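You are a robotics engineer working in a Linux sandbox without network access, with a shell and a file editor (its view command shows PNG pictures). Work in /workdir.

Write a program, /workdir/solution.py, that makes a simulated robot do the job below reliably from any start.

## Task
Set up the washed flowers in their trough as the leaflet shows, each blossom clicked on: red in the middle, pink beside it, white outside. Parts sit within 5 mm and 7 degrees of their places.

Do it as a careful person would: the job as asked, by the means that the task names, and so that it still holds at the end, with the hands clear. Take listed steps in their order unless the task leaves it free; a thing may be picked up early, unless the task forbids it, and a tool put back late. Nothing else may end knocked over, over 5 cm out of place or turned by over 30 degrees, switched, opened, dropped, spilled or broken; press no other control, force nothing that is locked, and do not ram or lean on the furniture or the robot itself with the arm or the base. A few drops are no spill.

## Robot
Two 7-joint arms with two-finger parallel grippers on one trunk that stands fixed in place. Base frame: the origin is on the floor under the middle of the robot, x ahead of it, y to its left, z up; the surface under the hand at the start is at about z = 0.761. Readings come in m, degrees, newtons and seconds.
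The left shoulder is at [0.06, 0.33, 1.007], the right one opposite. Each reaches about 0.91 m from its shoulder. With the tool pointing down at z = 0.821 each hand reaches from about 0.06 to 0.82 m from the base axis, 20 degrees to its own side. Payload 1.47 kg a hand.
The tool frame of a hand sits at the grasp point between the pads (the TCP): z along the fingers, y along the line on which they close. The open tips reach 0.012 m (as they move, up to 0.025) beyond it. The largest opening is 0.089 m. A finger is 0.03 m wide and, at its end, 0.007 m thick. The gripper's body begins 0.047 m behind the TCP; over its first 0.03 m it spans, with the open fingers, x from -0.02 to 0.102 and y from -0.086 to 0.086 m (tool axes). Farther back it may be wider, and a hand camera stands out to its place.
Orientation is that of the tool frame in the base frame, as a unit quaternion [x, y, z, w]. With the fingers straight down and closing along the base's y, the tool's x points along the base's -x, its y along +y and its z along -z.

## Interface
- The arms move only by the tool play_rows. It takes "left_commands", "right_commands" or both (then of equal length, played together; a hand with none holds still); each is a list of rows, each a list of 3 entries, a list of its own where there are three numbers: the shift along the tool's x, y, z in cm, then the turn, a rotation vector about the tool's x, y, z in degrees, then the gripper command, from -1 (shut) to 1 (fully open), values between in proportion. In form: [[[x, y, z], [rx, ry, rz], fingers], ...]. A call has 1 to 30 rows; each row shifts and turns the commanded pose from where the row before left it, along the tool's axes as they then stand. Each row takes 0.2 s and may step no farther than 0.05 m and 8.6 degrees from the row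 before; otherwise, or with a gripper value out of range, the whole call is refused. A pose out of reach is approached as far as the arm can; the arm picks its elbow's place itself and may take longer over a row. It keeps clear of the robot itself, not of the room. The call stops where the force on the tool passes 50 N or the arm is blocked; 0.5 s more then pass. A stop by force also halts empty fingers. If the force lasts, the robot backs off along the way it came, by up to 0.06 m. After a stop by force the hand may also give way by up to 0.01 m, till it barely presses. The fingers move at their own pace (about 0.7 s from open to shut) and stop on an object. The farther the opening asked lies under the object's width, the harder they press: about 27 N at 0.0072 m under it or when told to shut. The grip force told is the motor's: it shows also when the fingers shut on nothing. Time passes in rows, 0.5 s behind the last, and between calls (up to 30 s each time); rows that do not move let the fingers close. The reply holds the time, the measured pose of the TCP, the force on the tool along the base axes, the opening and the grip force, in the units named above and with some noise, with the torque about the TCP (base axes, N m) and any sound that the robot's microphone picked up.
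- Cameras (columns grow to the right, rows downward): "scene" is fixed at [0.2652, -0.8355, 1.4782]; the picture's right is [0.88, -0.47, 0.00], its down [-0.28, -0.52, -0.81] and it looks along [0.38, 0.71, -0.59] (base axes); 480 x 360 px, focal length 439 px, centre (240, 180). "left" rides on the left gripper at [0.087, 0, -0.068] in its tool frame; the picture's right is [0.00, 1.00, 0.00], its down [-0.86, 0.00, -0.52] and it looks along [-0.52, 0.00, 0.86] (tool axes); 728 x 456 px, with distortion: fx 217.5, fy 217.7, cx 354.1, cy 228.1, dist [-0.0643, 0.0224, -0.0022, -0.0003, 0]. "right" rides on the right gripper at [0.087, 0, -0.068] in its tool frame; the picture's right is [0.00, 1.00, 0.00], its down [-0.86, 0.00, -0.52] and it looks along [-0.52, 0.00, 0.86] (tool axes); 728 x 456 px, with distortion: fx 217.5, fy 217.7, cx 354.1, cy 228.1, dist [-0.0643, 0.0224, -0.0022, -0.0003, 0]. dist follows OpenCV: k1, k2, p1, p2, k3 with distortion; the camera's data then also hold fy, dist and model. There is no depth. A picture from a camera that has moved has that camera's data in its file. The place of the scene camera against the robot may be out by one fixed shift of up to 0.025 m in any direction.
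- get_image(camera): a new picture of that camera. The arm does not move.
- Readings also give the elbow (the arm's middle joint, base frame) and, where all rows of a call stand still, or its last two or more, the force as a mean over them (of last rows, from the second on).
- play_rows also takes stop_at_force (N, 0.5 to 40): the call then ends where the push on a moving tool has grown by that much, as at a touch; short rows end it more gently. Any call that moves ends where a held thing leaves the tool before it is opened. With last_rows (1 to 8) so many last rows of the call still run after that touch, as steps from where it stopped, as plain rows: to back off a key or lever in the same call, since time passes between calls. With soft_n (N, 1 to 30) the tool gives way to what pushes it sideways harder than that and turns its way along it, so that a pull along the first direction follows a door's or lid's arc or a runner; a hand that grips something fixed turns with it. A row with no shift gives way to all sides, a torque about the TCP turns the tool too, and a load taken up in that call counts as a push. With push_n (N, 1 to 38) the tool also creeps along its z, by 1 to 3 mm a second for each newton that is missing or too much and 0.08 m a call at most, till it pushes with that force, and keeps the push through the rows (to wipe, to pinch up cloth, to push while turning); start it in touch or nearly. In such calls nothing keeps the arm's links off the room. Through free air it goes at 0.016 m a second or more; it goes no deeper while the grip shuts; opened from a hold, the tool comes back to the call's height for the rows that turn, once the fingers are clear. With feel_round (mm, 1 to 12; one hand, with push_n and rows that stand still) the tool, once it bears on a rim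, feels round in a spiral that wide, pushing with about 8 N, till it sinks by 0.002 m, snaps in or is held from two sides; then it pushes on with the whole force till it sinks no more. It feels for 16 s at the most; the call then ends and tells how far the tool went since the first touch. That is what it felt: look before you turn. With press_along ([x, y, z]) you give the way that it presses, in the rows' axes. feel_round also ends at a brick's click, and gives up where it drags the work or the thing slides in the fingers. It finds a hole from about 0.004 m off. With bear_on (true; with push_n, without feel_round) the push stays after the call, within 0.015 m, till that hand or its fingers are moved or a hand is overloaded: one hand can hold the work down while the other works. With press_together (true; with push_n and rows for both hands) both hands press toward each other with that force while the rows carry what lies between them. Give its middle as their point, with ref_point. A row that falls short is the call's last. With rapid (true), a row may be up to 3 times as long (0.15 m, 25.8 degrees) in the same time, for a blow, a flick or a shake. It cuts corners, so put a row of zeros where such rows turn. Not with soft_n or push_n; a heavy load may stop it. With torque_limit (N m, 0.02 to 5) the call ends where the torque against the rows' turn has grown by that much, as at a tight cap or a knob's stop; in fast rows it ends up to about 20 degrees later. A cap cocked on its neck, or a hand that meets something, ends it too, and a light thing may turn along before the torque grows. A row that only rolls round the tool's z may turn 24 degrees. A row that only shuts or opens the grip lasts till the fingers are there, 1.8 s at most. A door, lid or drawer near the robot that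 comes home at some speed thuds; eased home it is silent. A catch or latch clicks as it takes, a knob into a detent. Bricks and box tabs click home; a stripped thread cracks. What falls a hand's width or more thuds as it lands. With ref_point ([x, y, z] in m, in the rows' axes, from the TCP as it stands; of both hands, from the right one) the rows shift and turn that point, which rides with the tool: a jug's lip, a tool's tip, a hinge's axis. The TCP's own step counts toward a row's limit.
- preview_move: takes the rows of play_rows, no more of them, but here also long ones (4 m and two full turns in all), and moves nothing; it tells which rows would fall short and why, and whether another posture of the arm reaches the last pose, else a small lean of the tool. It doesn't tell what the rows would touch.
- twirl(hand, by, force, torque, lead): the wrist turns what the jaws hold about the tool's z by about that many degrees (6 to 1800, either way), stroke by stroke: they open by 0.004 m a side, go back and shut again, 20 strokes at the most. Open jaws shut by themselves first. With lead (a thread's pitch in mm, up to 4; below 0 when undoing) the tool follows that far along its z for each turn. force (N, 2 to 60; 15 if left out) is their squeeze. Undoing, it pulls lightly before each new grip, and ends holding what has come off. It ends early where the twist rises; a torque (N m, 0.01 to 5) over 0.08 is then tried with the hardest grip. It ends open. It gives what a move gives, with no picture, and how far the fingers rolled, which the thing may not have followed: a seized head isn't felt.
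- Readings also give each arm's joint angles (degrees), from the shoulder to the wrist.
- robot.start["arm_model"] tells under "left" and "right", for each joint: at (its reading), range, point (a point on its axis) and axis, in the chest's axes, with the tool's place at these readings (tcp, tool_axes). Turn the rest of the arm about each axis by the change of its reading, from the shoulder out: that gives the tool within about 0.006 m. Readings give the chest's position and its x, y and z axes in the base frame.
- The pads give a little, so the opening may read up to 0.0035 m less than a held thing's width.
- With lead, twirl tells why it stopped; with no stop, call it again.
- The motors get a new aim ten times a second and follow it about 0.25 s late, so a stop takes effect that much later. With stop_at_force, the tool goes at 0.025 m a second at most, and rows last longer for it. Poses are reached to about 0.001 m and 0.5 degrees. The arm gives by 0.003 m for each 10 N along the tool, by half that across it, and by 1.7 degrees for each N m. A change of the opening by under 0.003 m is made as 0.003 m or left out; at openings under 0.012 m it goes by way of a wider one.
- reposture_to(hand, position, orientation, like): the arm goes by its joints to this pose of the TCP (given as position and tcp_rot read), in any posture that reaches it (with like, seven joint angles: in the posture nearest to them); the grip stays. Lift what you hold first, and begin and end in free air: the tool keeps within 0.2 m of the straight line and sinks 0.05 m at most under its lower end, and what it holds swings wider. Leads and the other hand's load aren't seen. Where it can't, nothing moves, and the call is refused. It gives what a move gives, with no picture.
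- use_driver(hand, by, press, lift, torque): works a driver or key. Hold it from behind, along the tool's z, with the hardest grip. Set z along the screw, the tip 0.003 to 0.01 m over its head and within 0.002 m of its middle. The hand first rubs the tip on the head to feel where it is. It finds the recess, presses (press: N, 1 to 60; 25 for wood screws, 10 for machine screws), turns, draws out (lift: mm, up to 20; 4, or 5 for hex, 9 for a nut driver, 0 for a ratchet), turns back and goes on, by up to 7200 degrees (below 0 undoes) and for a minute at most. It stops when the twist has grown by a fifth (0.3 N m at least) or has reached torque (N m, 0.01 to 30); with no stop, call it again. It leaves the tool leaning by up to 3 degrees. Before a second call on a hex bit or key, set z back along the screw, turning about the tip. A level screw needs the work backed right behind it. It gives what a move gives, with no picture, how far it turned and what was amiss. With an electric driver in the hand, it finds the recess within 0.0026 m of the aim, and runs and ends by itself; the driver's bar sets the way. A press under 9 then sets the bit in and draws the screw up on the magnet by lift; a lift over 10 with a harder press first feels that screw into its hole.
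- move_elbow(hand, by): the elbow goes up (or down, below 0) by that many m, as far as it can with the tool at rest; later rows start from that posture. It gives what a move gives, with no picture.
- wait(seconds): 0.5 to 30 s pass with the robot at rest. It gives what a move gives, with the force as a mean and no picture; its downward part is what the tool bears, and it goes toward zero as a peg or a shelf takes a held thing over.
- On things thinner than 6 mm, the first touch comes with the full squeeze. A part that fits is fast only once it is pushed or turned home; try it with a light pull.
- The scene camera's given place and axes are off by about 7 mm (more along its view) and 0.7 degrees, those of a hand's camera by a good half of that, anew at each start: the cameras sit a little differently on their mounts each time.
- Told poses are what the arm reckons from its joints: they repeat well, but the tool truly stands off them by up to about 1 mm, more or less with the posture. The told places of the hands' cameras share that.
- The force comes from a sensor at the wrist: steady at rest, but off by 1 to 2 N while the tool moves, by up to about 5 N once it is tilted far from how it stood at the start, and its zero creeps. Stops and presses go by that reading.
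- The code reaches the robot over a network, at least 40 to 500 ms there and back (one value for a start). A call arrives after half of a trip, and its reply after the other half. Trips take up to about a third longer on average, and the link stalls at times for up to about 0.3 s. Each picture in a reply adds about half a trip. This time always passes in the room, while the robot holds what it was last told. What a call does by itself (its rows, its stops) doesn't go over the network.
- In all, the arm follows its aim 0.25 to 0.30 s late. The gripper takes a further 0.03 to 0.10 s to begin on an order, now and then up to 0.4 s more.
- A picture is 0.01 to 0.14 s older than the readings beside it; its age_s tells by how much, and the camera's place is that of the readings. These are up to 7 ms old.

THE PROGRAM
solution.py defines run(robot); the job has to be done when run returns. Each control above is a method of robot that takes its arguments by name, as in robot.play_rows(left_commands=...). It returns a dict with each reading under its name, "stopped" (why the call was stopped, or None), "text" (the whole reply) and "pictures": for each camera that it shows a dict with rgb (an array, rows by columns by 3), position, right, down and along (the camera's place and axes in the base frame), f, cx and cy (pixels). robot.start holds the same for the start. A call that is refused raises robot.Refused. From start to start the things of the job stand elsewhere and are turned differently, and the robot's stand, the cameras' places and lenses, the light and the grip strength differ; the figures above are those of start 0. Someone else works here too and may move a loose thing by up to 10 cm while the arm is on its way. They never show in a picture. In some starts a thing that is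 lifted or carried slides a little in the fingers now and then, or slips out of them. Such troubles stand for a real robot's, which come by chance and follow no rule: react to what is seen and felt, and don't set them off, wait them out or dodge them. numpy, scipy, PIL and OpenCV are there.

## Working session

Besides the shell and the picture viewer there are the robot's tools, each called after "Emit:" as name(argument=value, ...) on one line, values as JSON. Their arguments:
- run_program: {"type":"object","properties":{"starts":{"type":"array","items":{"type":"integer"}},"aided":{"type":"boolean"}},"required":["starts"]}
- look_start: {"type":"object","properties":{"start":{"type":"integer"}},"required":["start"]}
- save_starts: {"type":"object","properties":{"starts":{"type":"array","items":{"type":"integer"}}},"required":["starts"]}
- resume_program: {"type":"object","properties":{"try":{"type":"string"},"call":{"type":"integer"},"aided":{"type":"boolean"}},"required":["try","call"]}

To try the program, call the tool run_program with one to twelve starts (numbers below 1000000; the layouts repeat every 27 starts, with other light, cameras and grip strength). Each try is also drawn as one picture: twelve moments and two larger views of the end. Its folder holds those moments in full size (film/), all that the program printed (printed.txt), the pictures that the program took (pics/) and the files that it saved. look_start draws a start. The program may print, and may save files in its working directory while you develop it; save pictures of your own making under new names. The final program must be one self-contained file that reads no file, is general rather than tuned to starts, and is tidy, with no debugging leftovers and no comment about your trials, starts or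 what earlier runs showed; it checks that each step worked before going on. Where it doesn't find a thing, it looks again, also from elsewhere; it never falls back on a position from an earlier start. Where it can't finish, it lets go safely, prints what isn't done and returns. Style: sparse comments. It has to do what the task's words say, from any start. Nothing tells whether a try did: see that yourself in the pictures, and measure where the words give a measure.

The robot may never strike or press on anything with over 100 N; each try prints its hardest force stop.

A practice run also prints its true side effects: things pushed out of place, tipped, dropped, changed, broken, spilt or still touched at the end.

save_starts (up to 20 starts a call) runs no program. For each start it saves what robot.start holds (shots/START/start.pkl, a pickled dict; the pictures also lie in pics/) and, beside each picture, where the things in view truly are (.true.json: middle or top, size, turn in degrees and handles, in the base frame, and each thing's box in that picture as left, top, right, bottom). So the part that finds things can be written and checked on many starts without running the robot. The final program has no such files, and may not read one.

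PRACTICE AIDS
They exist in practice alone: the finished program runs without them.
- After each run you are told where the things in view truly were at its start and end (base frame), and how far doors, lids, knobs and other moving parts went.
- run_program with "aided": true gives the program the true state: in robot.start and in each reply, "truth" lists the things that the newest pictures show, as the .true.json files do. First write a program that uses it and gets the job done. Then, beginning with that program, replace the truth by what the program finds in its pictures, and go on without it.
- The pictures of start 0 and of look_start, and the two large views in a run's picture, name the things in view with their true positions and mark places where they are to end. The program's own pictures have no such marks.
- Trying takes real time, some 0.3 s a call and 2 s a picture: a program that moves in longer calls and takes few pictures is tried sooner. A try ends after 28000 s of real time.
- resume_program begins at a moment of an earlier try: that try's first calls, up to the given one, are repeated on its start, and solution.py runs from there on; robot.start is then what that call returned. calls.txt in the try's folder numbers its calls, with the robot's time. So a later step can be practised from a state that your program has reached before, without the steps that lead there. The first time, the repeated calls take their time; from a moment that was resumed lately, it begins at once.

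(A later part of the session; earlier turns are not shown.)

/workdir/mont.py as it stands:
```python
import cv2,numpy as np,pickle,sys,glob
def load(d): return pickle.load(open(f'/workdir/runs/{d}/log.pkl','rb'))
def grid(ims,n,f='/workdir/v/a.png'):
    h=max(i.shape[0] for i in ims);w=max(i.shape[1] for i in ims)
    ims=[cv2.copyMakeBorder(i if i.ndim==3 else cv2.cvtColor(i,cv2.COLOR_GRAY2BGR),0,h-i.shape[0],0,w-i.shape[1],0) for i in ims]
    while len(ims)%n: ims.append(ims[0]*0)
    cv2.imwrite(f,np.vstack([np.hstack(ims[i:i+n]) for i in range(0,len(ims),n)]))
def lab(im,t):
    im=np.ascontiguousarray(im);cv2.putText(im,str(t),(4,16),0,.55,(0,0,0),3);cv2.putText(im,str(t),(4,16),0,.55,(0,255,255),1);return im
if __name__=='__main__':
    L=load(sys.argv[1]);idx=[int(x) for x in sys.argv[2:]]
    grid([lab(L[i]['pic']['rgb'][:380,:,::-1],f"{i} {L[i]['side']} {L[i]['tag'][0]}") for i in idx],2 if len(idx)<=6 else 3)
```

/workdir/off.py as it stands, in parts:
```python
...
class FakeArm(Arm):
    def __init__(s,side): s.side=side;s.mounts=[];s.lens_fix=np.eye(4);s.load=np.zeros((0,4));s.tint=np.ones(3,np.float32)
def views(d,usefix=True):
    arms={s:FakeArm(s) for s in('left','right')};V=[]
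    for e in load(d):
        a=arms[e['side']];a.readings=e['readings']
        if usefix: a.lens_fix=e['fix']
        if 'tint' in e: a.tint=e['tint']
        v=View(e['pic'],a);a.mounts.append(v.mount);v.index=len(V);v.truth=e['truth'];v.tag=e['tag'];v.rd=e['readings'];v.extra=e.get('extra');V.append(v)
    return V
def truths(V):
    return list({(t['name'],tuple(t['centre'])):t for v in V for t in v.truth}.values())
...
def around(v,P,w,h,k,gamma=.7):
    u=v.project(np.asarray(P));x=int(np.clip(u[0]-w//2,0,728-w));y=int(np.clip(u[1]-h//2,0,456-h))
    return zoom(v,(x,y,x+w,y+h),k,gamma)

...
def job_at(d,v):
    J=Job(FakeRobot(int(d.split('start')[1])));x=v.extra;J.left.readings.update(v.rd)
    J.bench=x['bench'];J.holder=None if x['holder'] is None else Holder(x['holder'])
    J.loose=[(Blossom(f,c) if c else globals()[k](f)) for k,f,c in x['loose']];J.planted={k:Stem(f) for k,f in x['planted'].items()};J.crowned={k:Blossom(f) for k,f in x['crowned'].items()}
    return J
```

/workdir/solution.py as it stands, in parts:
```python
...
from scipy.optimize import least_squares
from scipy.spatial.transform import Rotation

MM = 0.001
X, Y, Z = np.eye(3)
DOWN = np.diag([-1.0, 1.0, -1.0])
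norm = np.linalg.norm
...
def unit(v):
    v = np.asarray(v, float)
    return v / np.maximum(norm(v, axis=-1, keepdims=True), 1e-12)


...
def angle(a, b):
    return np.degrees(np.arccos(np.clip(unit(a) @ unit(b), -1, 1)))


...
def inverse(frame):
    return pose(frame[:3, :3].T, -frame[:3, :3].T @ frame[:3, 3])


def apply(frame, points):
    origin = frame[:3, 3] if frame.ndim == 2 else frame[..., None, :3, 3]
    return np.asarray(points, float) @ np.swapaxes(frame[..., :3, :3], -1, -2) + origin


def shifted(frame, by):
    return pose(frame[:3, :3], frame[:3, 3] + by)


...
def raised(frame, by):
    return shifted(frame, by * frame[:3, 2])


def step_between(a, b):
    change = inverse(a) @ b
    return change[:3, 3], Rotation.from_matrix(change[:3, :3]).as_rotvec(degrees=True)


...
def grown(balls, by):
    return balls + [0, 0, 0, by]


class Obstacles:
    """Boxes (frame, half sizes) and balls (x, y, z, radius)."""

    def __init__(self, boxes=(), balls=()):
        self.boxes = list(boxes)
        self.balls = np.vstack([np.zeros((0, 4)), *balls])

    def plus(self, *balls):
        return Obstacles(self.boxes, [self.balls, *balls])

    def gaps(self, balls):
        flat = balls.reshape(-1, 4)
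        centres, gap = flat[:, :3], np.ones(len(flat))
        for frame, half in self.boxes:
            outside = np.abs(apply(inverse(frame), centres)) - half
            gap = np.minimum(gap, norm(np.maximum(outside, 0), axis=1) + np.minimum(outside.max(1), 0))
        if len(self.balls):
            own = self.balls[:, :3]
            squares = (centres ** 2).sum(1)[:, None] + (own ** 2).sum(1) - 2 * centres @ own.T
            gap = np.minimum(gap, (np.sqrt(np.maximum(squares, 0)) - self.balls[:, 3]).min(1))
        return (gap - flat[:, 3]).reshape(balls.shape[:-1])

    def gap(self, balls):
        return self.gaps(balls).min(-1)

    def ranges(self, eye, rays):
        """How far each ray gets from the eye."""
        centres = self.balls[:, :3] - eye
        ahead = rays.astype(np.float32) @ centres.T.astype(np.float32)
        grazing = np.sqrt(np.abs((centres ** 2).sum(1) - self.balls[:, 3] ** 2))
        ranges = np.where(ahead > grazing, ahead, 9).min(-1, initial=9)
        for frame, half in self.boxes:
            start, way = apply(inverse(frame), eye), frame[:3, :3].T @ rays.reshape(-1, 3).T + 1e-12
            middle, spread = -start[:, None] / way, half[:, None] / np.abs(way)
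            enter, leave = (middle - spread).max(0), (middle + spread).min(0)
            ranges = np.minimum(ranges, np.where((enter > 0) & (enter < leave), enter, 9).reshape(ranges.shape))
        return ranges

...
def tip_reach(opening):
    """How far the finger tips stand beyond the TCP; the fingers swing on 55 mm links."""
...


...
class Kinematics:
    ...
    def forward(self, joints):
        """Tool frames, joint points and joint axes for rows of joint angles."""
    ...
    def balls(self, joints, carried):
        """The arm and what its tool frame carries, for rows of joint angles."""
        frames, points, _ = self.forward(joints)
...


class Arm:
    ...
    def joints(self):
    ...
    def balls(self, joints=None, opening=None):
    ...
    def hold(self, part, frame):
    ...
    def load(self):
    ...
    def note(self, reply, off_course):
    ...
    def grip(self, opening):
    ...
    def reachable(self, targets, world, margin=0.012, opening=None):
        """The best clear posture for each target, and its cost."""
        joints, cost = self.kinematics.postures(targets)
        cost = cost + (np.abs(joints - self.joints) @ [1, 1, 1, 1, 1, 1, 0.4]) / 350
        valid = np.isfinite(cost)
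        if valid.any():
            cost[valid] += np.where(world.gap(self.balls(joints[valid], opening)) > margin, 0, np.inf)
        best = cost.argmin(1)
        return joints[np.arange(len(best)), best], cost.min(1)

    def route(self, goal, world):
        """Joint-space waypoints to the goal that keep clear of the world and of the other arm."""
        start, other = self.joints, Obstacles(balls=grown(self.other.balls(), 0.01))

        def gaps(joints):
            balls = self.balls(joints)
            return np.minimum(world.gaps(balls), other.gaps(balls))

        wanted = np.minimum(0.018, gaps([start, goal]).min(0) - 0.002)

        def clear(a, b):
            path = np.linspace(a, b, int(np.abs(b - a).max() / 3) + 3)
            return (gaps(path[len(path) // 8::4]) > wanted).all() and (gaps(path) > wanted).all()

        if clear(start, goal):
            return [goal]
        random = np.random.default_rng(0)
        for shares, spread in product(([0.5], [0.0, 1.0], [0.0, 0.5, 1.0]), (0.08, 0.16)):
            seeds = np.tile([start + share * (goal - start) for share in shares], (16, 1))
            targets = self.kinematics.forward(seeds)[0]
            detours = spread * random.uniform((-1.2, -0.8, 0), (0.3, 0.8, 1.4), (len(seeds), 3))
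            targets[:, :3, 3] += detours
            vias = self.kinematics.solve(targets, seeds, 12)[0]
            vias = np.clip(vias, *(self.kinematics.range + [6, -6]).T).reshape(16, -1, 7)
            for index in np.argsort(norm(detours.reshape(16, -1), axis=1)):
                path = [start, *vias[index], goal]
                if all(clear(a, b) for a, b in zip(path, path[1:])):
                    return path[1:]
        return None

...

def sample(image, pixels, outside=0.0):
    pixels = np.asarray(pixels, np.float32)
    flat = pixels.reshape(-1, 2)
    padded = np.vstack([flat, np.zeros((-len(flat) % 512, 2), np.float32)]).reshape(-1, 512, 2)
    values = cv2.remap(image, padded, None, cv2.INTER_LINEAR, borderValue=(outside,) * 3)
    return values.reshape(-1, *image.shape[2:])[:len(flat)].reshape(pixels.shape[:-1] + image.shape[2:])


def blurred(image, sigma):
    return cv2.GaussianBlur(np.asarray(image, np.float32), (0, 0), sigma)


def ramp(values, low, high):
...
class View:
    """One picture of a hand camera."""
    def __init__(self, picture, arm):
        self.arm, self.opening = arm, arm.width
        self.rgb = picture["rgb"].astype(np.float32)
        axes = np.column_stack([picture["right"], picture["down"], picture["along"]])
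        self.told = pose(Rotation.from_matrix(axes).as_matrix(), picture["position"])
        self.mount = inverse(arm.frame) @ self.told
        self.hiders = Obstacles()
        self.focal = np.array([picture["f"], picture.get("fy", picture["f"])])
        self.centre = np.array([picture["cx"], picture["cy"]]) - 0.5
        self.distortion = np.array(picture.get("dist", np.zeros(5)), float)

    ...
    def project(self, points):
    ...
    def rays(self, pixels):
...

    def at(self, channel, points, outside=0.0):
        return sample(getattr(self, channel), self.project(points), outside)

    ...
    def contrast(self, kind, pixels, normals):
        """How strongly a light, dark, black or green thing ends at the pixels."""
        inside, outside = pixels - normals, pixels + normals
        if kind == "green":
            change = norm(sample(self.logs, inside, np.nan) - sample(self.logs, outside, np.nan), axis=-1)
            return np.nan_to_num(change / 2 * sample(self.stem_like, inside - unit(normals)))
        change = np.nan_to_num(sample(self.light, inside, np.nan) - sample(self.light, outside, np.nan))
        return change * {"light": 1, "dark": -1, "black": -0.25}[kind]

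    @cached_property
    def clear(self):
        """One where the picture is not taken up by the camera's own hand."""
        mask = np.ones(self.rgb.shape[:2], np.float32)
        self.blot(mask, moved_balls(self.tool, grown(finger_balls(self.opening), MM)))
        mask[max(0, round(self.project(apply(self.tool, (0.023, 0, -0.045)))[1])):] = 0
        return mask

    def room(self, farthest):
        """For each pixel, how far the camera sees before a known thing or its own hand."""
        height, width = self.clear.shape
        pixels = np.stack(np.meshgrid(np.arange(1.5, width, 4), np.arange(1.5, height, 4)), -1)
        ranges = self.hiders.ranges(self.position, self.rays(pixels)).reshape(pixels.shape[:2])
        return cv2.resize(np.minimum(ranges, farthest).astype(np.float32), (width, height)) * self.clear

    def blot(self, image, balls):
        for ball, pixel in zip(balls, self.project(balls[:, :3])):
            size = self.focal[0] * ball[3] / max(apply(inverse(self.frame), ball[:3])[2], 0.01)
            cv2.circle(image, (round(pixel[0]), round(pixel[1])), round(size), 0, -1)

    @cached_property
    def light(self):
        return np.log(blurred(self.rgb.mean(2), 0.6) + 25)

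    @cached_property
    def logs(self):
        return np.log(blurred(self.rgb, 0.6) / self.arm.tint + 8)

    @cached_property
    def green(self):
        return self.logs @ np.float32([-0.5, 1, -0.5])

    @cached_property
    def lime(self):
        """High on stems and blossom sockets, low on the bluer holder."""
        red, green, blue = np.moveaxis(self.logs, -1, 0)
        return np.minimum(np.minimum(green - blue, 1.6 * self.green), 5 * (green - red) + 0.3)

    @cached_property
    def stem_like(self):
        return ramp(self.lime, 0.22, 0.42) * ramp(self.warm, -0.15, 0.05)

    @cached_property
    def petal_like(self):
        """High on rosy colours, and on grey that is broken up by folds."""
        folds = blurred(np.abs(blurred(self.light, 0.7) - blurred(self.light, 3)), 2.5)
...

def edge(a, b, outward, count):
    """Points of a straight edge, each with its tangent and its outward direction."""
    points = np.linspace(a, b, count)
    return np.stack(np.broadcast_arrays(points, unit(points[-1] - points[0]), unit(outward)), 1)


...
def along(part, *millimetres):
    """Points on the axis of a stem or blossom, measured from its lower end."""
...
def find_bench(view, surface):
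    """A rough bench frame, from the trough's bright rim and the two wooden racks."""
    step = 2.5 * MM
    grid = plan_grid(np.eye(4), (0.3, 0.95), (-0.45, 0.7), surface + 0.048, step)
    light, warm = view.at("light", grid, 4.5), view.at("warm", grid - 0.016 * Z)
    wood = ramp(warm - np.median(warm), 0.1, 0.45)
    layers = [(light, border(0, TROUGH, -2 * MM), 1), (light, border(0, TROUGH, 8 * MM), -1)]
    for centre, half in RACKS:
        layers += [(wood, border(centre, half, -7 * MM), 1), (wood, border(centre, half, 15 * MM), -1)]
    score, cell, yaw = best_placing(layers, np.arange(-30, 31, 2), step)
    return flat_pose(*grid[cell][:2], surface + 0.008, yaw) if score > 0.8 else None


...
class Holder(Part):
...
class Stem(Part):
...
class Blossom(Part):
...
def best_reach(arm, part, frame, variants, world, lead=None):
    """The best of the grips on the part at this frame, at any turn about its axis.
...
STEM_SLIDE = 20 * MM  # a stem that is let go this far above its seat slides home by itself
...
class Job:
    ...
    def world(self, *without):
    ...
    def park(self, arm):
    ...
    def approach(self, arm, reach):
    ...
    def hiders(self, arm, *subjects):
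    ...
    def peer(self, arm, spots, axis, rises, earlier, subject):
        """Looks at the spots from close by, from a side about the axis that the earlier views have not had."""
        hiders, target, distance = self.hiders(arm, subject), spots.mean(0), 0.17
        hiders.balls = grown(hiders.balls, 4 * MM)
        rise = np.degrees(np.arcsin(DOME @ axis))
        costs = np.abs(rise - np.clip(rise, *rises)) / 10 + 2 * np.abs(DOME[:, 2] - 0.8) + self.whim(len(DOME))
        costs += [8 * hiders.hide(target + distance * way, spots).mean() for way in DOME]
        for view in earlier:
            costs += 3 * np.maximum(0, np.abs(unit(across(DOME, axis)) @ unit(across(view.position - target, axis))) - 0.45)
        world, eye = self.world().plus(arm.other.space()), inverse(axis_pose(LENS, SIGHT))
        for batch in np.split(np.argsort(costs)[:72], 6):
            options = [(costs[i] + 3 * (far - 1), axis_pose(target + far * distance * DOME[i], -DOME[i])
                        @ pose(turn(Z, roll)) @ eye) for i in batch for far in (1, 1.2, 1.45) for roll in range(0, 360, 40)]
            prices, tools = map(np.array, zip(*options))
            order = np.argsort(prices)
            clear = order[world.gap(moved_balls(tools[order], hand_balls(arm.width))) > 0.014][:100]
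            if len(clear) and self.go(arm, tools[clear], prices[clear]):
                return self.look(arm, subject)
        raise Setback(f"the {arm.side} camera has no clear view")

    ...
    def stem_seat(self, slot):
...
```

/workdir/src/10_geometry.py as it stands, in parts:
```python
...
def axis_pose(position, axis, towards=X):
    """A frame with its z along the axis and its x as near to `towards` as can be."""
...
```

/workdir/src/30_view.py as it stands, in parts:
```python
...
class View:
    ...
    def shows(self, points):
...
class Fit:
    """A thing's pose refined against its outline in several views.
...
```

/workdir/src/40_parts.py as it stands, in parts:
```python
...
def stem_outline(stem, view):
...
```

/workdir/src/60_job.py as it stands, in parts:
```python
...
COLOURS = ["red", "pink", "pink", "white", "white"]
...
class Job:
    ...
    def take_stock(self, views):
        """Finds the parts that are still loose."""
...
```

```bash
cd /workdir && python - <<'E'
import re
def sub(f,a,b,n=1):
    s=open(f).read(); assert a in s,(f,a); open(f,'w').write(s.replace(a,b) if n==0 else s.replace(a,b,n))
open('ed.py','w').write('''def sub(f,a,b,n=1):
    import glob
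    f=glob.glob('/workdir/src/'+f+'*')[0] if f[0].isdigit() else f
    s=open(f).read(); assert a in s,(f,a); assert n==0 or s.count(a)==1,(s.count(a),a); open(f,'w').write(s.replace(a,b))
def between(f,a,b,new):
    import glob
    f=glob.glob('/workdir/src/'+f+'*')[0] if f[0].isdigit() else f
    s=open(f).read(); i=s.index(a); j=s.index(b,i+1) if b else len(s); open(f,'w').write(s[:i]+new+s[j:])
''')
from ed import *
between('10','    def gaps(self, balls):','    def gap(self','''    def gaps(self, balls):
        """How far each of the balls stays from the obstacles, up to FAR."""
        flat = balls.reshape(-1, 4)
        gap = np.full(len(flat), FAR)
        for frame, half in self.boxes:
            outside = np.abs(apply(inverse(frame), flat[:, :3]).T) - half[:, None]
            gap = np.minimum(gap, norm(np.maximum(outside, 0), axis=0) + np.minimum(outside.max(0), 0) - flat[:, 3])
        for group in self.groups:
            middle = group[:, :3].mean(0)
            size = (norm(group[:, :3] - middle, axis=1) + group[:, 3]).max()
            for near in batches(np.flatnonzero(norm(flat[:, :3] - middle, axis=1) - size - flat[:, 3] < gap)):
                gap[near] = np.minimum(gap[near], (cdist(flat[near, :3], group[:, :3]) - group[:, 3]).min(1) - flat[near, 3])
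        return gap.reshape(balls.shape[:-1])

''')
between('10','    def __init__(self, boxes=(), balls=()):','    def gaps(','''    def __init__(self, boxes=(), groups=()):
        self.boxes, self.groups = list(boxes), list(groups)

    def plus(self, *groups):
        return Obstacles(self.boxes, [*self.groups, *groups])

''')
sub('10','"""Boxes (frame, half sizes) and balls (x, y, z, radius)."""','"""Boxes (frame, half sizes) and groups of balls (x, y, z, radius)."""')
between('10','        centres = self.balls[:, :3] - eye','        for frame, half in self.boxes:\n            start','''        ranges = np.full(len(rays), 9.0)
        for group in self.groups:
            centres = group[:, :3] - eye
            grazing = np.sqrt(np.abs((centres ** 2).sum(1) - group[:, 3] ** 2))
            for batch in batches(np.arange(len(rays))):
                ahead = rays[batch] @ centres.T
                ranges[batch] = np.minimum(ranges[batch], np.where(ahead > grazing, ahead, 9).min(1))
''')
sub('10','rays.reshape(-1, 3).T','rays.T')
sub('10','enter, 9).reshape(ranges.shape))','enter, 9))')
sub('10','class Obstacles:','''def batches(items, size=4000):
    return (items[first:first + size] for first in range(0, len(items), size))


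class Obstacles:''')
sub('10','MM = 0.001\n','MM, FAR = 0.001, 0.2\n')
sub('10','from scipy.spatial.transform','from scipy.spatial.distance import cdist\nfrom scipy.spatial.transform')
for f in ('20','40','60'): sub(f,'Obstacles(balls=','Obstacles(groups=',0)
sub('60','hiders.balls = grown(hiders.balls, 4 * MM)','hiders.groups = [grown(group, 4 * MM) for group in hiders.groups]')
sub('20','''        valid = np.isfinite(cost)
        if valid.any():
            cost[valid] += np.where(world.gap(self.balls(joints[valid], opening)) > margin, 0, np.inf)
''','''        for batch in batches(np.argwhere(np.isfinite(cost)), 200):
            batch = tuple(batch.T)
            cost[batch] += np.where(world.gap(self.balls(joints[batch], opening)) > margin, 0, np.inf)
''')
# lean views
between('30','def sample(','def blurred','''FIXED_POINT = 4096


def compact(image):
    return np.round(image * FIXED_POINT).astype(np.int16)


def sample(image, pixels):
    pixels = np.asarray(pixels, np.float32)
    flat = pixels.reshape(-1, 2)
    padded = np.vstack([flat, np.zeros((-len(flat) % 512, 2), np.float32)]).reshape(-1, 512, 2)
    values = cv2.remap(image, padded, None, cv2.INTER_LINEAR, borderMode=cv2.BORDER_REPLICATE)
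    values = values.reshape(-1, *image.shape[2:])[:len(flat)].reshape(pixels.shape[:-1] + image.shape[2:])
    return values / np.float32(FIXED_POINT if image.dtype == np.int16 else 1)


''')
sub('30','picture["rgb"].astype(np.float32)','np.ascontiguousarray(picture["rgb"], np.uint8)')
sub('30','''    def at(self, channel, points, outside=0.0):
        return sample(getattr(self, channel), self.project(points), outside)''','''    def at(self, channel, points):
        return sample(getattr(self, channel), self.project(points))''')
between('30','            change = norm(sample(self.logs','        return change * {','''            change = norm(sample(self.tones, inside) - sample(self.tones, outside), axis=-1)
            return change / 2 * sample(self.stem_like, inside - unit(normals))
        change = sample(self.light, inside) - sample(self.light, outside)
''')
sub('30','mask = np.ones(self.rgb.shape[:2], np.float32)','mask = np.pad(compact(np.ones(np.subtract(self.rgb.shape[:2], 4))), 2)')
sub('30','''        return cv2.resize(np.minimum(ranges, farthest).astype(np.float32), (width, height)) * self.clear''','''        return cv2.resize(compact(np.minimum(ranges, farthest)), (width, height)) * (self.clear > 0)''')
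between('30','    @cached_property\n    def light','def edge(','''    @cached_property
    def light(self):
        return compact(np.log(blurred(self.rgb.mean(2), 0.6) + 25))

    @cached_property
    def tones(self):
        return compact(np.log(blurred(self.rgb, 0.6) / self.arm.tint + 8))

    def mix(self, red, green, blue):
        return cv2.transform(self.tones.astype(np.float32), np.array([[red, green, blue]]) / FIXED_POINT)

    @property
    def green(self):
        return self.mix(-0.5, 1, -0.5)

    @property
    def warm(self):
        return self.mix(1, 0, -1)

    @cached_property
    def stem_like(self):
        """High on stems and blossom sockets, low on the bluer holder."""
        lime = np.minimum(np.minimum(self.mix(0, 1, -1), 1.6 * self.green), self.mix(-5, 5, 0) + 0.3)
        return compact(ramp(lime, 0.22, 0.42) * ramp(self.warm, -0.15, 0.05))

    @cached_property
    def petal_like(self):
        """High on rosy colours, and on grey that is broken up by folds."""
        folds, green = blurred(np.abs(blurred(self.light, 0.7) - blurred(self.light, 3)), 2.5) / FIXED_POINT, self.green
        grey = ramp(-green, -0.1, -0.05) * ramp(-np.abs(self.warm), -0.4, -0.25)
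        return compact(np.maximum(ramp(-green, 0.1, 0.2), 0.9 * grey * ramp(folds, 0.01, 0.028)))

    @cached_property
    def holder_like(self):
        return compact(ramp(blurred(self.green, 1), 0.05, 0.14) * ramp(-blurred(self.warm, 1), -0.35, -0.2))


''')
sub('40','view.at("light", grid, 4.5)','view.at("light", grid)')
E
cat > dev_log.py <<'E'


import pickle as _pickle, time as _time, traceback as _tb, resource as _res, sys as _sys
_TRUTH, _NOTES, _FITS, _JOB, _CALLS = [], [], [], [], [0]
_say = print
def print(*a, **k):
    line = " ".join(str(x) for x in a)
    with open("notes.txt", "a") as f: f.write(line + "\n")
    if not line.startswith((" ","Done")): _NOTES.append(line.replace("Setback: ", ""))
def _dump(name, x):
    with open(name, "ab") as f: _pickle.dump(x, f)
def _part(p): return p and (type(p).__name__, p.frame, getattr(p, "colour", None))
def _state():
    job = _JOB[-1]
    return dict(call=_CALLS[0], bench=job.bench, holder=job.holder and job.holder.frame, loose=[_part(p) for p in job.loose],
                planted={k: p.frame for k, p in job.planted.items()}, crowned={k: _part(p) for k, p in job.crowned.items()},
                held={a.side: (a.held.name, a.load) for a in job.arms if a.held},
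                arms={a.side: dict(lens_fix=a.lens_fix, tint=a.tint, mounts=a.mounts[:9], held=_part(a.held), grasp=a.grasp, opening=a.opening, aim=a.aim) for a in job.arms},
                readings={k: v for k, v in job.left.readings.items() if k not in ("pictures", "truth", "text", "arm_model")})
def _logged_look(self, *a, **k):
    reply = self.robot.get_image(camera=self.side)
    pic = reply["pictures"][self.side]
    f = _sys._getframe(1); tag = []
    while f: tag.append(f.f_code.co_name); f = f.f_back
    extra = _state()
    _dump("log2.pkl", dict(side=self.side, pic={k: v for k, v in pic.items() if k != "rgb"}, sum=int(pic["rgb"].sum()), fix=self.lens_fix.copy(), tint=self.tint.copy(), tag=[t for t in tag if t not in ("look", "new")][:4], truth=reply.get("truth"), extra=extra, readings=extra["readings"]))
    _TRUTH.append(reply.get("truth"))
    print(f"  [{len(_TRUTH)-1}{self.side[0]} {self.readings['clock']:.0f}]")
    view = View(pic, self); self.mounts.append(view.mount); view.index = len(_TRUTH) - 1
    return view
Arm.look = _logged_look
class _Robot:
    def __init__(s, robot): s._r = robot; s.start = robot.start; s.Refused = robot.Refused
    def __getattr__(s, name):
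        def call(**k):
            e = dict(name=name, args=k, state=_state())
            try:
                r = getattr(s._r, name)(**k); _CALLS[0] += 1
                e["reply"] = {k: v for k, v in r.items() if k not in ("pictures", "truth")}
                return r
            except s.Refused as x:
                e["refused"] = str(x); print("  refused", _CALLS[0], name, k.get("hand"), _f(k.get("like", 0)))
                raise
            finally: _dump("calls.pkl", e)
        return call
def _f(x): return "[" + " ".join("%.1f" % v for v in np.ravel(x)) + "]"
def _err(A, B): return _f(np.r_[step_between(A, B)] * [1e3, 1e3, 1e3, 1, 1, 1])
def _wrap(cls, name, after):
    old = getattr(cls, name)
    def new(self, *a, **k):
        r = old(self, *a, **k); after(self, r, *a, **k); return r
    setattr(cls, name, new)
def _fit(self, r, guess, outline, views, kind, spread, pivot=0, hiders=None):
    name = getattr(outline, "__name__", "foot_")[:-8] or "foot"; views = list(views)
    _FITS.append(dict(name=name, guess=guess, frame=self.frame, views=[v.index for v in views], good=[v.index for v in self.views], spread=spread, pivot=pivot))
    if len(views) < 7: print(f"  fit{len(_FITS)-1} {name} {_err(raised(guess, pivot), raised(self.frame, pivot))} {self.support:.2f} {','.join(str(v.index) + ('' if v in self.views else 'x') for v in views)}")
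_wrap(Fit, "__init__", _fit)
_wrap(Job, "__init__", lambda s, r, *a: _JOB.append(s))
_note = Arm.note
def _noted(self, reply, off):
    if reply["stopped"] or reply.get("heard"): print("  stop", self.side[0], reply["clock"], str(reply["stopped"]).split("; the comm")[0].replace("the force on the tool changed by as much as was asked", "touch").replace("it sank and bears again, or is held from two sides", "sank").split("hand): ")[-1][:150], reply.get("heard", ""), reply[self.side + "_width"])
    _note(self, reply, off)
Arm.note = _noted
_wrap(Job, "lower", lambda s, r, *a, **k: print("  lower", round(r * 1e3, 1)))
_wrap(Job, "take", lambda s, r, arm, part, pick: print("  took", arm.side, part.name, arm.width, "tilt", round(angle(pick.grip[:3, 2], -Z)), "tip", _f(apply(pick.grip, (0, 0, tip_reach(part.size))) * 1e3), "call", _CALLS[0]))
_wrap(Job, "choose", lambda s, r, *a: print("  choose", r.part.name, _f(apply(inverse(s.bench), along(r.part.frame, 0, 160 if r.part.name == "stem" else 27)) * 1e3), r.arm.side, "ASIDE" * r.aside, _f([r.cost, r.pick.cost, r.put.cost]), "call", _CALLS[0]))
def _stock(s, r, views):
    T = {(t["name"], tuple(t["centre"])): t for v in views for t in _TRUTH[v.index] or []}.values()
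    def off(p):
        c = along(p.frame, {"stem": 80, "holder": 38}.get(p.name, 19)); d = [norm(c - t["centre"]) for t in T if t["name"].endswith(p.name)]
        return round(min(d) * 1e3) if d else (apply(inverse(s.bench), c)[:2] * 1e3).round().astype(int).tolist()
    print("  stock", " ".join(f"{p.name[0]}{off(p)}" for p in s.loose))
_wrap(Job, "take_stock", _stock)
_run = run
def run(robot):
    t = _time.time(); c = _time.process_time()
    try:
        _run(_Robot(robot))
    except Exception:
        print("CRASH " + _tb.format_exc()[-600:])
    finally:
        _pickle.dump(_FITS, open("fits.pkl", "wb"))
        _say(" ".join(n + (f" x{_NOTES.count(n)}" if _NOTES.count(n) > 1 else "") for n in dict.fromkeys(_NOTES))[-800:])
        _say("real", round(_time.time() - t), "cpu", round(_time.process_time() - c), "views", len(_TRUTH), "MB", _res.getrusage(_res.RUSAGE_SELF).ru_maxrss // 1024)
E
ls runs/009_start3/pics | head -8
cat > t1.py <<'E'
from off import *
import resource
L=load('009_start1');e=L[73];x=e['extra']
pickle.dump(dict(x=x,fix={l['side']:l['fix'] for l in L[:74]}),open('st.pkl','wb'))
print([(k,c) for k,f,c in x['loose']])
E
python t1.py
cat > probe.py <<'E'
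def _run(robot):
    x=_pickle.load(open('/workdir/st.pkl','rb'))['x']
    J=Job(robot);J.bench=x['bench'];J.holder=Holder(x['holder']);J.loose=[(Blossom(f,c) if c else globals()[k](f)) for k,f,c in x['loose']];J.planted={k:Stem(f) for k,f in x['planted'].items()}
    a=J.left;stem=J.loose.pop(0);a.opening=0
    a.hold(stem,shifted(stem.frame,.07*Z))
    _say('joints',a.joints,'other',a.other.joints, a.frame[:3,3])
    put=best_reach(a,stem,raised(J.stem_seat(4),STEM_SLIDE),[(0,inverse(a.grasp))],J.world(),stem.lead)
    def rp(j):
        T=a.kinematics.forward(j)[0][0]
        try:
            r=robot.reposture_to(hand='left',position=T[:3,3].tolist(),like=list(map(float,j)),orientation=Rotation.from_matrix(T[:3,:3]).as_quat().tolist());a.note(r,True);_say('ok',_f(j),_f(a.joints-j),_f(T[:3,3]*1e3),r['clock']);return True
        except robot.Refused as e: _say('REF',_f(j),_f(T[:3,3]*1e3),e);return False
    _say('put',put.cost,_f(put.joints))
    J.park(a.other)
    path=a.route(put.joints,J.world());_say([_f(p) for p in path])
    for via in path:
        if not rp(via):
            for j in np.linspace(a.joints,via,9)[1:]: rp(j)
E
cat src/*.py dev_log.py probe.py > solution.py
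```

```text
000_left.json
000_left.png
000_right.json
000_right.png
000_scene.json
000_scene.png
003_left.json
003_left.png
[('Stem', None), ('Blossom', 'pink'), ('Blossom', 'red'), ('Blossom', 'pink'), ('Blossom', 'white'), ('Blossom', 'white')]
```

Emit:
resume_program(try="009_start1", call=225)

```text
start 1: the program ran to its end; ended at 406 s after 14 calls; force stops 0; side effects: posy stem3 is still touched; picture: runs/010_start1/film.png
truly, at the start (base frame, m): stem holder middle [0.44, 0.22, 0.805], turned 121.0 degrees; leafy stem middle [0.498, 0.442, 0.779], turned 9.0 degrees; leafy stem middle [0.364, 0.403, 0.778], turned 150.0 degrees; leafy stem middle [0.434, 0.068, 0.78], turned -35.0 degrees; leafy stem middle [0.397, 0.484, 0.779], turned 100.0 degrees; leafy stem middle [0.57, 0.27, 0.786], turned -126.0 degrees; white blossom middle [0.497, -0.122, 0.786], turned 122.0 degrees; pink blossom middle [0.393, -0.046, 0.786], turned 136.0 degrees; red blossom middle [0.55, -0.221, 0.786], turned -2.0 degrees; pink blossom middle [0.524, -0.016, 0.786], turned -87.0 degrees; white blossom middle [0.428, -0.152, 0.786], turned 18.0 degrees; flower board middle [0.496, 0.128, 0.778], turned -83.0 degrees; flower trough middle [0.556, 0.135, 0.789], turned -83.0 degrees; flower leaflet middle [0.807, -0.207, 0.892], turned -86.0 degrees; microfibre cloth middle [0.782, 0.21, 0.773], its own corners [[0.719, 0.266, 0.767], [0.717, 0.257, 0.773], [0.71, 0.254, 0.779], [0.724, 0.267, 0.784]], 28% lying open
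truly, at the end (base frame, m): stem holder middle [0.555, 0.136, 0.811], turned 96.0 degrees; leafy stem middle [0.56, 0.092, 0.878], turned 67.0 degrees; leafy stem middle [0.545, 0.221, 0.864], turned 56.0 degrees; leafy stem middle [0.55, 0.18, 0.878], turned 89.0 degrees; leafy stem middle [0.566, 0.03, 0.92], turned 73.0 degrees; leafy stem middle [0.555, 0.136, 0.889], turned -34.0 degrees; white blossom middle [0.497, -0.122, 0.786], turned 122.0 degrees; pink blossom middle [0.393, -0.046, 0.786], turned 136.0 degrees; red blossom middle [0.55, -0.221, 0.786], turned -2.0 degrees; pink blossom middle [0.524, -0.016, 0.786], turned -87.0 degrees; white blossom middle [0.428, -0.152, 0.786], turned 18.0 degrees; flower trough middle [0.556, 0.135, 0.789], turned -83.0 degrees; flower board middle [0.496, 0.128, 0.778], turned -83.0 degrees; microfibre cloth middle [0.782, 0.21, 0.773], its own corners [[0.719, 0.266, 0.767], [0.717, 0.257, 0.773], [0.71, 0.254, 0.779], [0.724, 0.267, 0.784]], 28% lying open; tray middle [0.821, 0.181, 0.771], turned -83.0 degrees; flower leaflet middle [0.807, -0.207, 0.892], turned -86.0 degrees
truly, parts that move: tall wardrobe door turns from 0 (shut) to 100 (open) degrees: 0 at the start, 0 to 0 on the way, 0 at the end
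joints [  81.5   30.1 -106.4  141.3   27.6   58.6  145.4] other [  39.7   22.4   -2.5  129.4  140.9   50.2 -120.7] [0.3807 0.4799 0.8673]
put 1.147560273116325 [45.4 13.0 -0.9 131.5 -114.9 51.0 -56.9]
['[80.1 26.5 -125.2 121.4 14.2 79.5 139.0]', '[71.5 -36.7 -48.9 149.1 -63.8 104.0 51.1]', '[44.7 14.8 -1.1 122.6 -110.2 47.6 -65.2]', '[45.4 13.0 -0.9 131.5 -114.9 51.0 -56.9]']
ok [80.1 26.5 -125.2 121.4 14.2 79.5 139.0] [-3.7 2.3 2.2 -0.3 2.3 0.8 -2.3] [359.5 567.9 1018.7] 392.6
REF [71.5 -36.7 -48.9 149.1 -63.8 104.0 51.1] [346.6 439.4 958.0] it found no way there; nothing moved
ok [75.8 20.6 -113.7 124.6 6.5 83.3 126.0] [-4.1 2.9 2.8 -0.4 2.5 0.6 -2.7] [331.6 536.8 961.0] 393.7
ok [75.2 12.4 -104.5 128.1 -3.6 86.2 115.3] [-4.3 4.0 3.3 -0.2 2.8 -0.0 -3.2] [303.9 506.6 924.7] 394.7
ok [74.6 4.2 -95.2 131.6 -13.6 89.2 104.6] [-2.6 3.8 1.8 0.1 2.5 -0.8 -3.1] [282.1 483.7 905.5] 395.7
ok [74.0 -3.9 -85.9 135.1 -23.7 92.1 93.9] [-1.8 0.7 1.6 0.1 0.3 -0.4 -0.6] [270.8 469.7 898.1] 396.8
ok [73.4 -12.1 -76.7 138.6 -33.7 95.1 83.2] [-4.6 2.7 4.1 0.2 1.5 -1.5 -2.1] [273.0 462.1 898.9] 397.8
ok [72.8 -20.3 -67.4 142.1 -43.8 98.1 72.5] [-3.8 2.8 3.2 0.2 1.4 -1.9 -1.8] [288.7 456.8 907.5] 398.8
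ok [72.1 -28.5 -58.1 145.6 -53.8 101.0 61.8] [-3.7 2.4 2.9 0.2 1.1 -2.3 -1.7] [315.2 449.9 926.0] 399.8
ok [71.5 -36.7 -48.9 149.1 -63.8 104.0 51.1] [-4.0 2.8 3.1 0.1 1.2 -2.8 -1.3] [346.6 439.4 958.0] 400.8
ok [44.7 14.8 -1.1 122.6 -110.2 47.6 -65.2] [-0.1 0.0 0.1 0.0 -0.0 0.3 0.0] [578.8 7.0 945.1] 404.8
ok [45.4 13.0 -0.9 131.5 -114.9 51.0 -56.9] [-0.1 -0.1 0.2 0.1 -0.1 0.3 0.1] [546.1 35.8 908.2] 405.8

real 22 cpu 1 views 0 MB 103
```

```bash
cd /workdir && python - <<'E'
from ed import *
between('probe.py','    J.park(a.other)',None,'''    try: J.approach(a,put)
    except Setback as e:
        _say(e)
        C=[];f=open('calls.pkl','rb')
        while f.peek(1): C.append(_pickle.load(f))
        for c in C: _say(c['args']['hand'],_f(c['args']['like']),_f(np.array(c['args']['position'])*1e3),c.get('refused'))
        via=np.array(C[-1]['args']['like'])
        _say('now',_f(a.joints),_f(a.other.joints))
        for j in np.linspace(a.joints,via,7)[1:]: _say('gap',Obstacles(groups=a.other.balls()).gap(a.balls(j)));rp(j)
''')
E
cat src/*.py dev_log.py probe.py > solution.py
```

```text
(no output)
```

Emit:
resume_program(try="009_start1", call=225)

```text
start 1: the program ran to its end; ended at 399 s after 11 calls; force stops 0; side effects: posy stem3 is still touched; picture: runs/011_start1/film.png
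truly, at the start (base frame, m): stem holder middle [0.44, 0.22, 0.805], turned 121.0 degrees; leafy stem middle [0.498, 0.442, 0.779], turned 9.0 degrees; leafy stem middle [0.364, 0.403, 0.778], turned 150.0 degrees; leafy stem middle [0.434, 0.068, 0.78], turned -35.0 degrees; leafy stem middle [0.397, 0.484, 0.779], turned 100.0 degrees; leafy stem middle [0.57, 0.27, 0.786], turned -126.0 degrees; white blossom middle [0.497, -0.122, 0.786], turned 122.0 degrees; pink blossom middle [0.393, -0.046, 0.786], turned 136.0 degrees; red blossom middle [0.55, -0.221, 0.786], turned -2.0 degrees; pink blossom middle [0.524, -0.016, 0.786], turned -87.0 degrees; white blossom middle [0.428, -0.152, 0.786], turned 18.0 degrees; flower board middle [0.496, 0.128, 0.778], turned -83.0 degrees; flower trough middle [0.556, 0.135, 0.789], turned -83.0 degrees; flower leaflet middle [0.807, -0.207, 0.892], turned -86.0 degrees; microfibre cloth middle [0.782, 0.21, 0.773], its own corners [[0.719, 0.266, 0.767], [0.717, 0.257, 0.773], [0.71, 0.254, 0.779], [0.724, 0.267, 0.784]], 28% lying open
truly, at the end (base frame, m): stem holder middle [0.555, 0.136, 0.811], turned 96.0 degrees; leafy stem middle [0.258, 0.454, 0.883], turned 16.0 degrees; white blossom middle [0.497, -0.122, 0.786], turned 122.0 degrees; pink blossom middle [0.393, -0.046, 0.786], turned 136.0 degrees; red blossom middle [0.55, -0.221, 0.786], turned -2.0 degrees; pink blossom middle [0.524, -0.016, 0.786], turned -87.0 degrees; white blossom middle [0.428, -0.152, 0.786], turned 18.0 degrees; flower board middle [0.496, 0.128, 0.778], turned -83.0 degrees
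truly, parts that move: tall wardrobe door turns from 0 (shut) to 100 (open) degrees: 0 at the start, 0 to 0 on the way, 0 at the end
joints [  81.5   30.1 -106.4  141.3   27.6   58.6  145.4] other [  39.7   22.4   -2.5  129.4  140.9   50.2 -120.7] [0.3807 0.4799 0.8673]
put 1.147560273116325 [45.4 13.0 -0.9 131.5 -114.9 51.0 -56.9]
a move was refused (it found no way there; nothing moved)
right [14.9 0.3 -1.7 128.0 70.3 62.8 -130.7] [482.2 -52.5 988.0] None
right [-10.0 -21.9 -0.9 126.5 -0.3 75.3 -140.7] [420.0 -400.0 1040.0] None
left [80.0 26.5 -125.2 121.4 14.2 79.5 139.0] [359.2 568.4 1018.7] None
left [75.2 12.4 -104.5 128.1 -3.5 86.2 115.1] [304.0 506.4 924.6] None
left [73.9 -3.9 -85.9 135.1 -23.6 92.1 93.8] [270.7 469.6 898.0] it found no way there; nothing moved
now [72.6 15.0 -102.6 128.1 -1.5 86.1 112.8] [-10.3 -21.8 -0.6 126.4 -0.2 75.3 -141.0]
gap [0.2]
ok [72.8 11.8 -99.8 129.3 -5.2 87.1 109.6] [-2.6 4.0 1.6 0.0 2.7 -0.4 -3.1] [295.6 497.3 916.8] 394.7
gap [0.2]
ok [73.0 8.7 -97.0 130.4 -8.9 88.1 106.5] [-2.5 3.9 1.8 0.1 2.7 -0.5 -3.2] [287.9 489.7 910.6] 395.6
gap [0.2]
ok [73.3 5.5 -94.3 131.6 -12.6 89.1 103.3] [-3.1 3.5 2.4 -0.2 2.4 -0.4 -3.0] [281.4 483.1 905.8] 396.5
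gap [0.2]
ok [73.5 2.4 -91.5 132.8 -16.3 90.1 100.1] [-2.0 1.3 1.7 -0.1 1.0 -0.3 -0.9] [276.3 477.6 902.3] 397.4
gap [0.2]
ok [73.7 -0.8 -88.7 133.9 -19.9 91.1 97.0] [-2.0 2.3 1.7 0.1 1.2 -0.7 -1.9] [272.7 473.2 899.7] 398.3
gap [0.2]
ok [73.9 -3.9 -85.9 135.1 -23.6 92.1 93.8] [-3.7 2.3 3.5 0.0 1.3 -0.7 -1.7] [270.7 469.6 898.0] 399.1

real 15 cpu 1 views 0 MB 104
```

```bash
cd /workdir && rm -f st.pkl && python - <<'E'
from ed import *
sub('mont.py',"def load(d): return pickle.load(open(f'/workdir/runs/{d}/log.pkl','rb'))",'''import os
def stream(f):
    out=[];f=open(f,'rb')
    while f.peek(1): out.append(pickle.load(f))
    return out
class Pic(dict):
    def __missing__(s,k): return cv2.imread(s['file'])[...,::-1]
def load(d):
    if os.path.exists(f'/workdir/runs/{d}/log.pkl'): return pickle.load(open(f'/workdir/runs/{d}/log.pkl','rb'))
    L=stream(f'/workdir/runs/{d}/log2.pkl')
    for e in L: e['pic']=Pic(e['pic'],file=f"/workdir/runs/{d}/pics/{e['extra']['call']:03d}_{e['side']}.png")
    return L''')
sub('off.py',"J.crowned={k:Blossom(f) for k,f in x['crowned'].items()}","J.crowned={k:Blossom(f[1] if isinstance(f,tuple) else f,COLOURS[k]) for k,f in x['crowned'].items()}")
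sub('off.py',"s.load=np.zeros((0,4));","")
sub('off.py',"def views(d,usefix=True):","def views(d,usefix=True,only=None):")
sub('off.py',"        v=View(e['pic'],a)","        if only is not None and len(V) not in only and len(V)>18: V.append(None);continue\n        v=View(e['pic'],a)")
E
cat > t1.py <<'E'
from off import *
import resource
d='009_start3';V=views(d,only=range(93,107));W=V[93:107];J=job_at(d,W[-1])
sg=stem_guesses
def stem_guesses(r,c,ra):
    g=sg(r,c,ra);print(len(c),[(round(s,2),(apply(inverse(J.bench),along(f,0,160))*1e3).round().astype(int).ravel().tolist()) for s,f in g[:4]]);return g
t=time.time();J.take_stock(W);print(time.time()-t,[p.name for p in J.loose])
for t in truths(W):
    if 'leafy' in t['name']: print(apply(inverse(J.bench),t['centre'])*1e3)
grid([lab(v.rgb[:350,:,::-1],v.index) for v in W[2:6]],2)
E
python t1.py
```

```text
7.537860631942749 ['pink blossom', 'red blossom', 'white blossom', 'white blossom', 'pink blossom']
[-113.49   94.51   14.07]
[ -0.79 -44.58 112.07]
[ -0.95  -0.57 123.07]
[ -1.13  44.44 112.07]
[-139.86  298.88   14.07]
```

View /workdir/v/a.png

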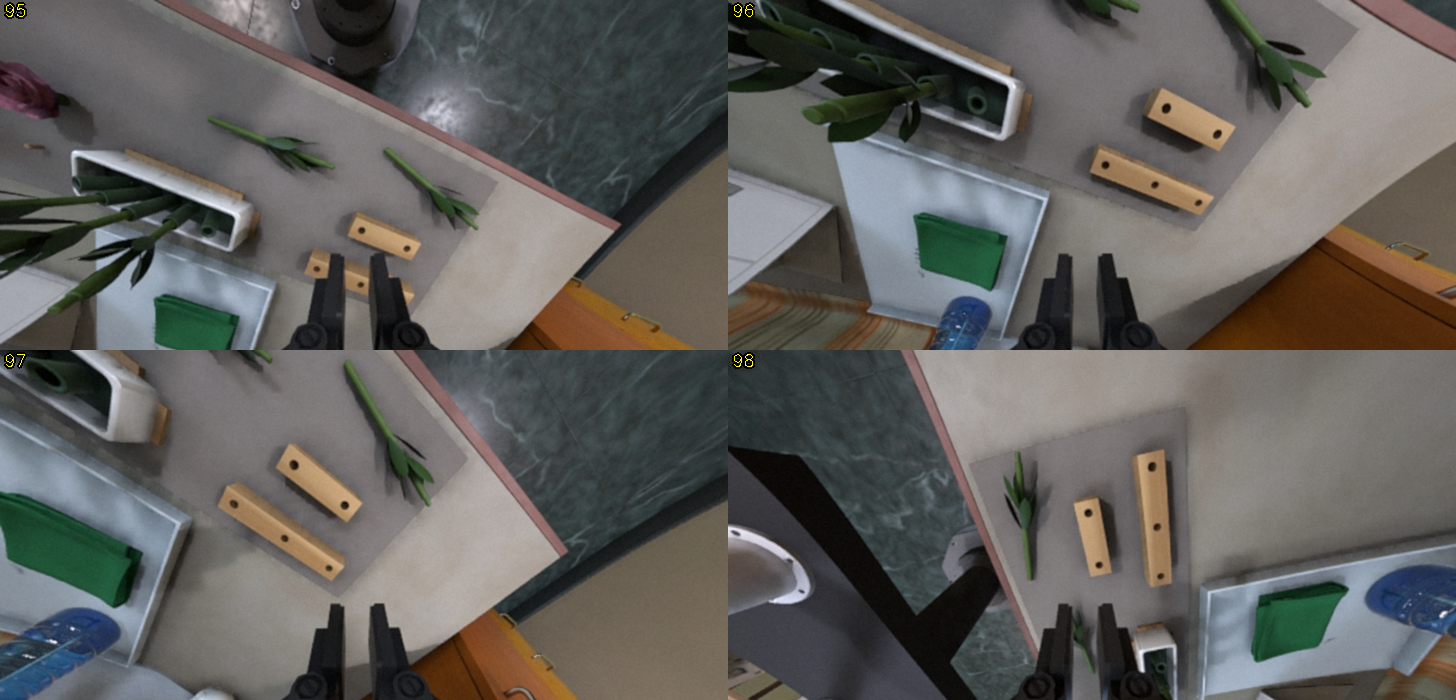

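```bash
cd /workdir && sed -i 's/^t=time.time();J.take/import off;off.stem_guesses=stem_guesses\nt=time.time();J.take/' t1.py && python t1.py
```

```text
608 [(np.float64(0.95), [-160, 223, -4, -119, 376, 23]), (np.float64(0.95), [-158, 221, 5, -119, 375, 25]), (np.float64(0.92), [-156, 225, 12, -118, 380, 20]), (np.float64(0.9), [-159, 221, 3, -119, 373, 31])]
608 [(np.float64(0.96), [-158, 222, 3, -118, 376, 23]), (np.float64(0.95), [-158, 221, 4, -118, 375, 23]), (np.float64(0.95), [-157, 221, 6, -119, 376, 23]), (np.float64(0.95), [-160, 220, -4, -119, 371, 27])]
608 [(np.float64(0.95), [-157, 221, 4, -119, 376, 23]), (np.float64(0.95), [-158, 223, 2, -119, 376, 24]), (np.float64(0.95), [-161, 221, -4, -119, 372, 26]), (np.float64(0.95), [-157, 222, 5, -119, 376, 22])]
608 [(np.float64(0.96), [-158, 221, 4, -119, 375, 24]), (np.float64(0.96), [-157, 223, 4, -119, 377, 23]), (np.float64(0.95), [-158, 223, 2, -118, 376, 24]), (np.float64(0.93), [-158, 220, 11, -119, 375, 22])]
7.575694799423218 ['pink blossom', 'red blossom', 'white blossom', 'white blossom', 'pink blossom']
[-113.49   94.51   14.07]
[ -0.79 -44.58 112.07]
[ -0.95  -0.57 123.07]
[ -1.13  44.44 112.07]
[-139.86  298.88   14.07]
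```

```bash
cd /workdir && cat > t1.py <<'E'
from off import *
d='009_start3';V=views(d,only=range(93,107));W=V[93:107];J=job_at(d,W[-1]);J.loose=[]
for v in W: v.hiders=J.world()
a,b=apply(J.bench,np.array([(-158,221,4),(-119,375,24)])*MM);g=axis_pose(a,b-a)
f=Fit(g,stem_outline,W,'green',[2,2,8,2,2,0],.08);print(f.support,[v.index for v in f.views],apply(inverse(J.bench),along(f.frame,0,160))*1e3)
ims=[]
for v in W:
    e=stem_outline(f.frame,v);s=v.shows(e[:,0])
    if s.sum()>5:
        im,dr=around(v,along(g,80),170,150,2);dr(e[s,0]);ims.append(lab(im,f'{v.index}{v.arm.side[0]} {norm(v.position-along(g,80)):.2f}'))
grid(ims,4)
for s in (V[0],V[12]): print(np.r_[step_between(np.eye(4),s.arm.lens_fix)]*[1e3,1e3,1e3,1,1,1])
E
python t1.py
```

```text
0.48628884826325414 [93, 94, 95, 96, 97, 98] [[-160.12  221.14    7.45]
 [-119.78  375.24   22.46]]
[-2.82  1.39  4.92  0.19  0.32  0.38]
[ 7.35 -1.71 -4.1  -0.36 -0.84  0.51]
```

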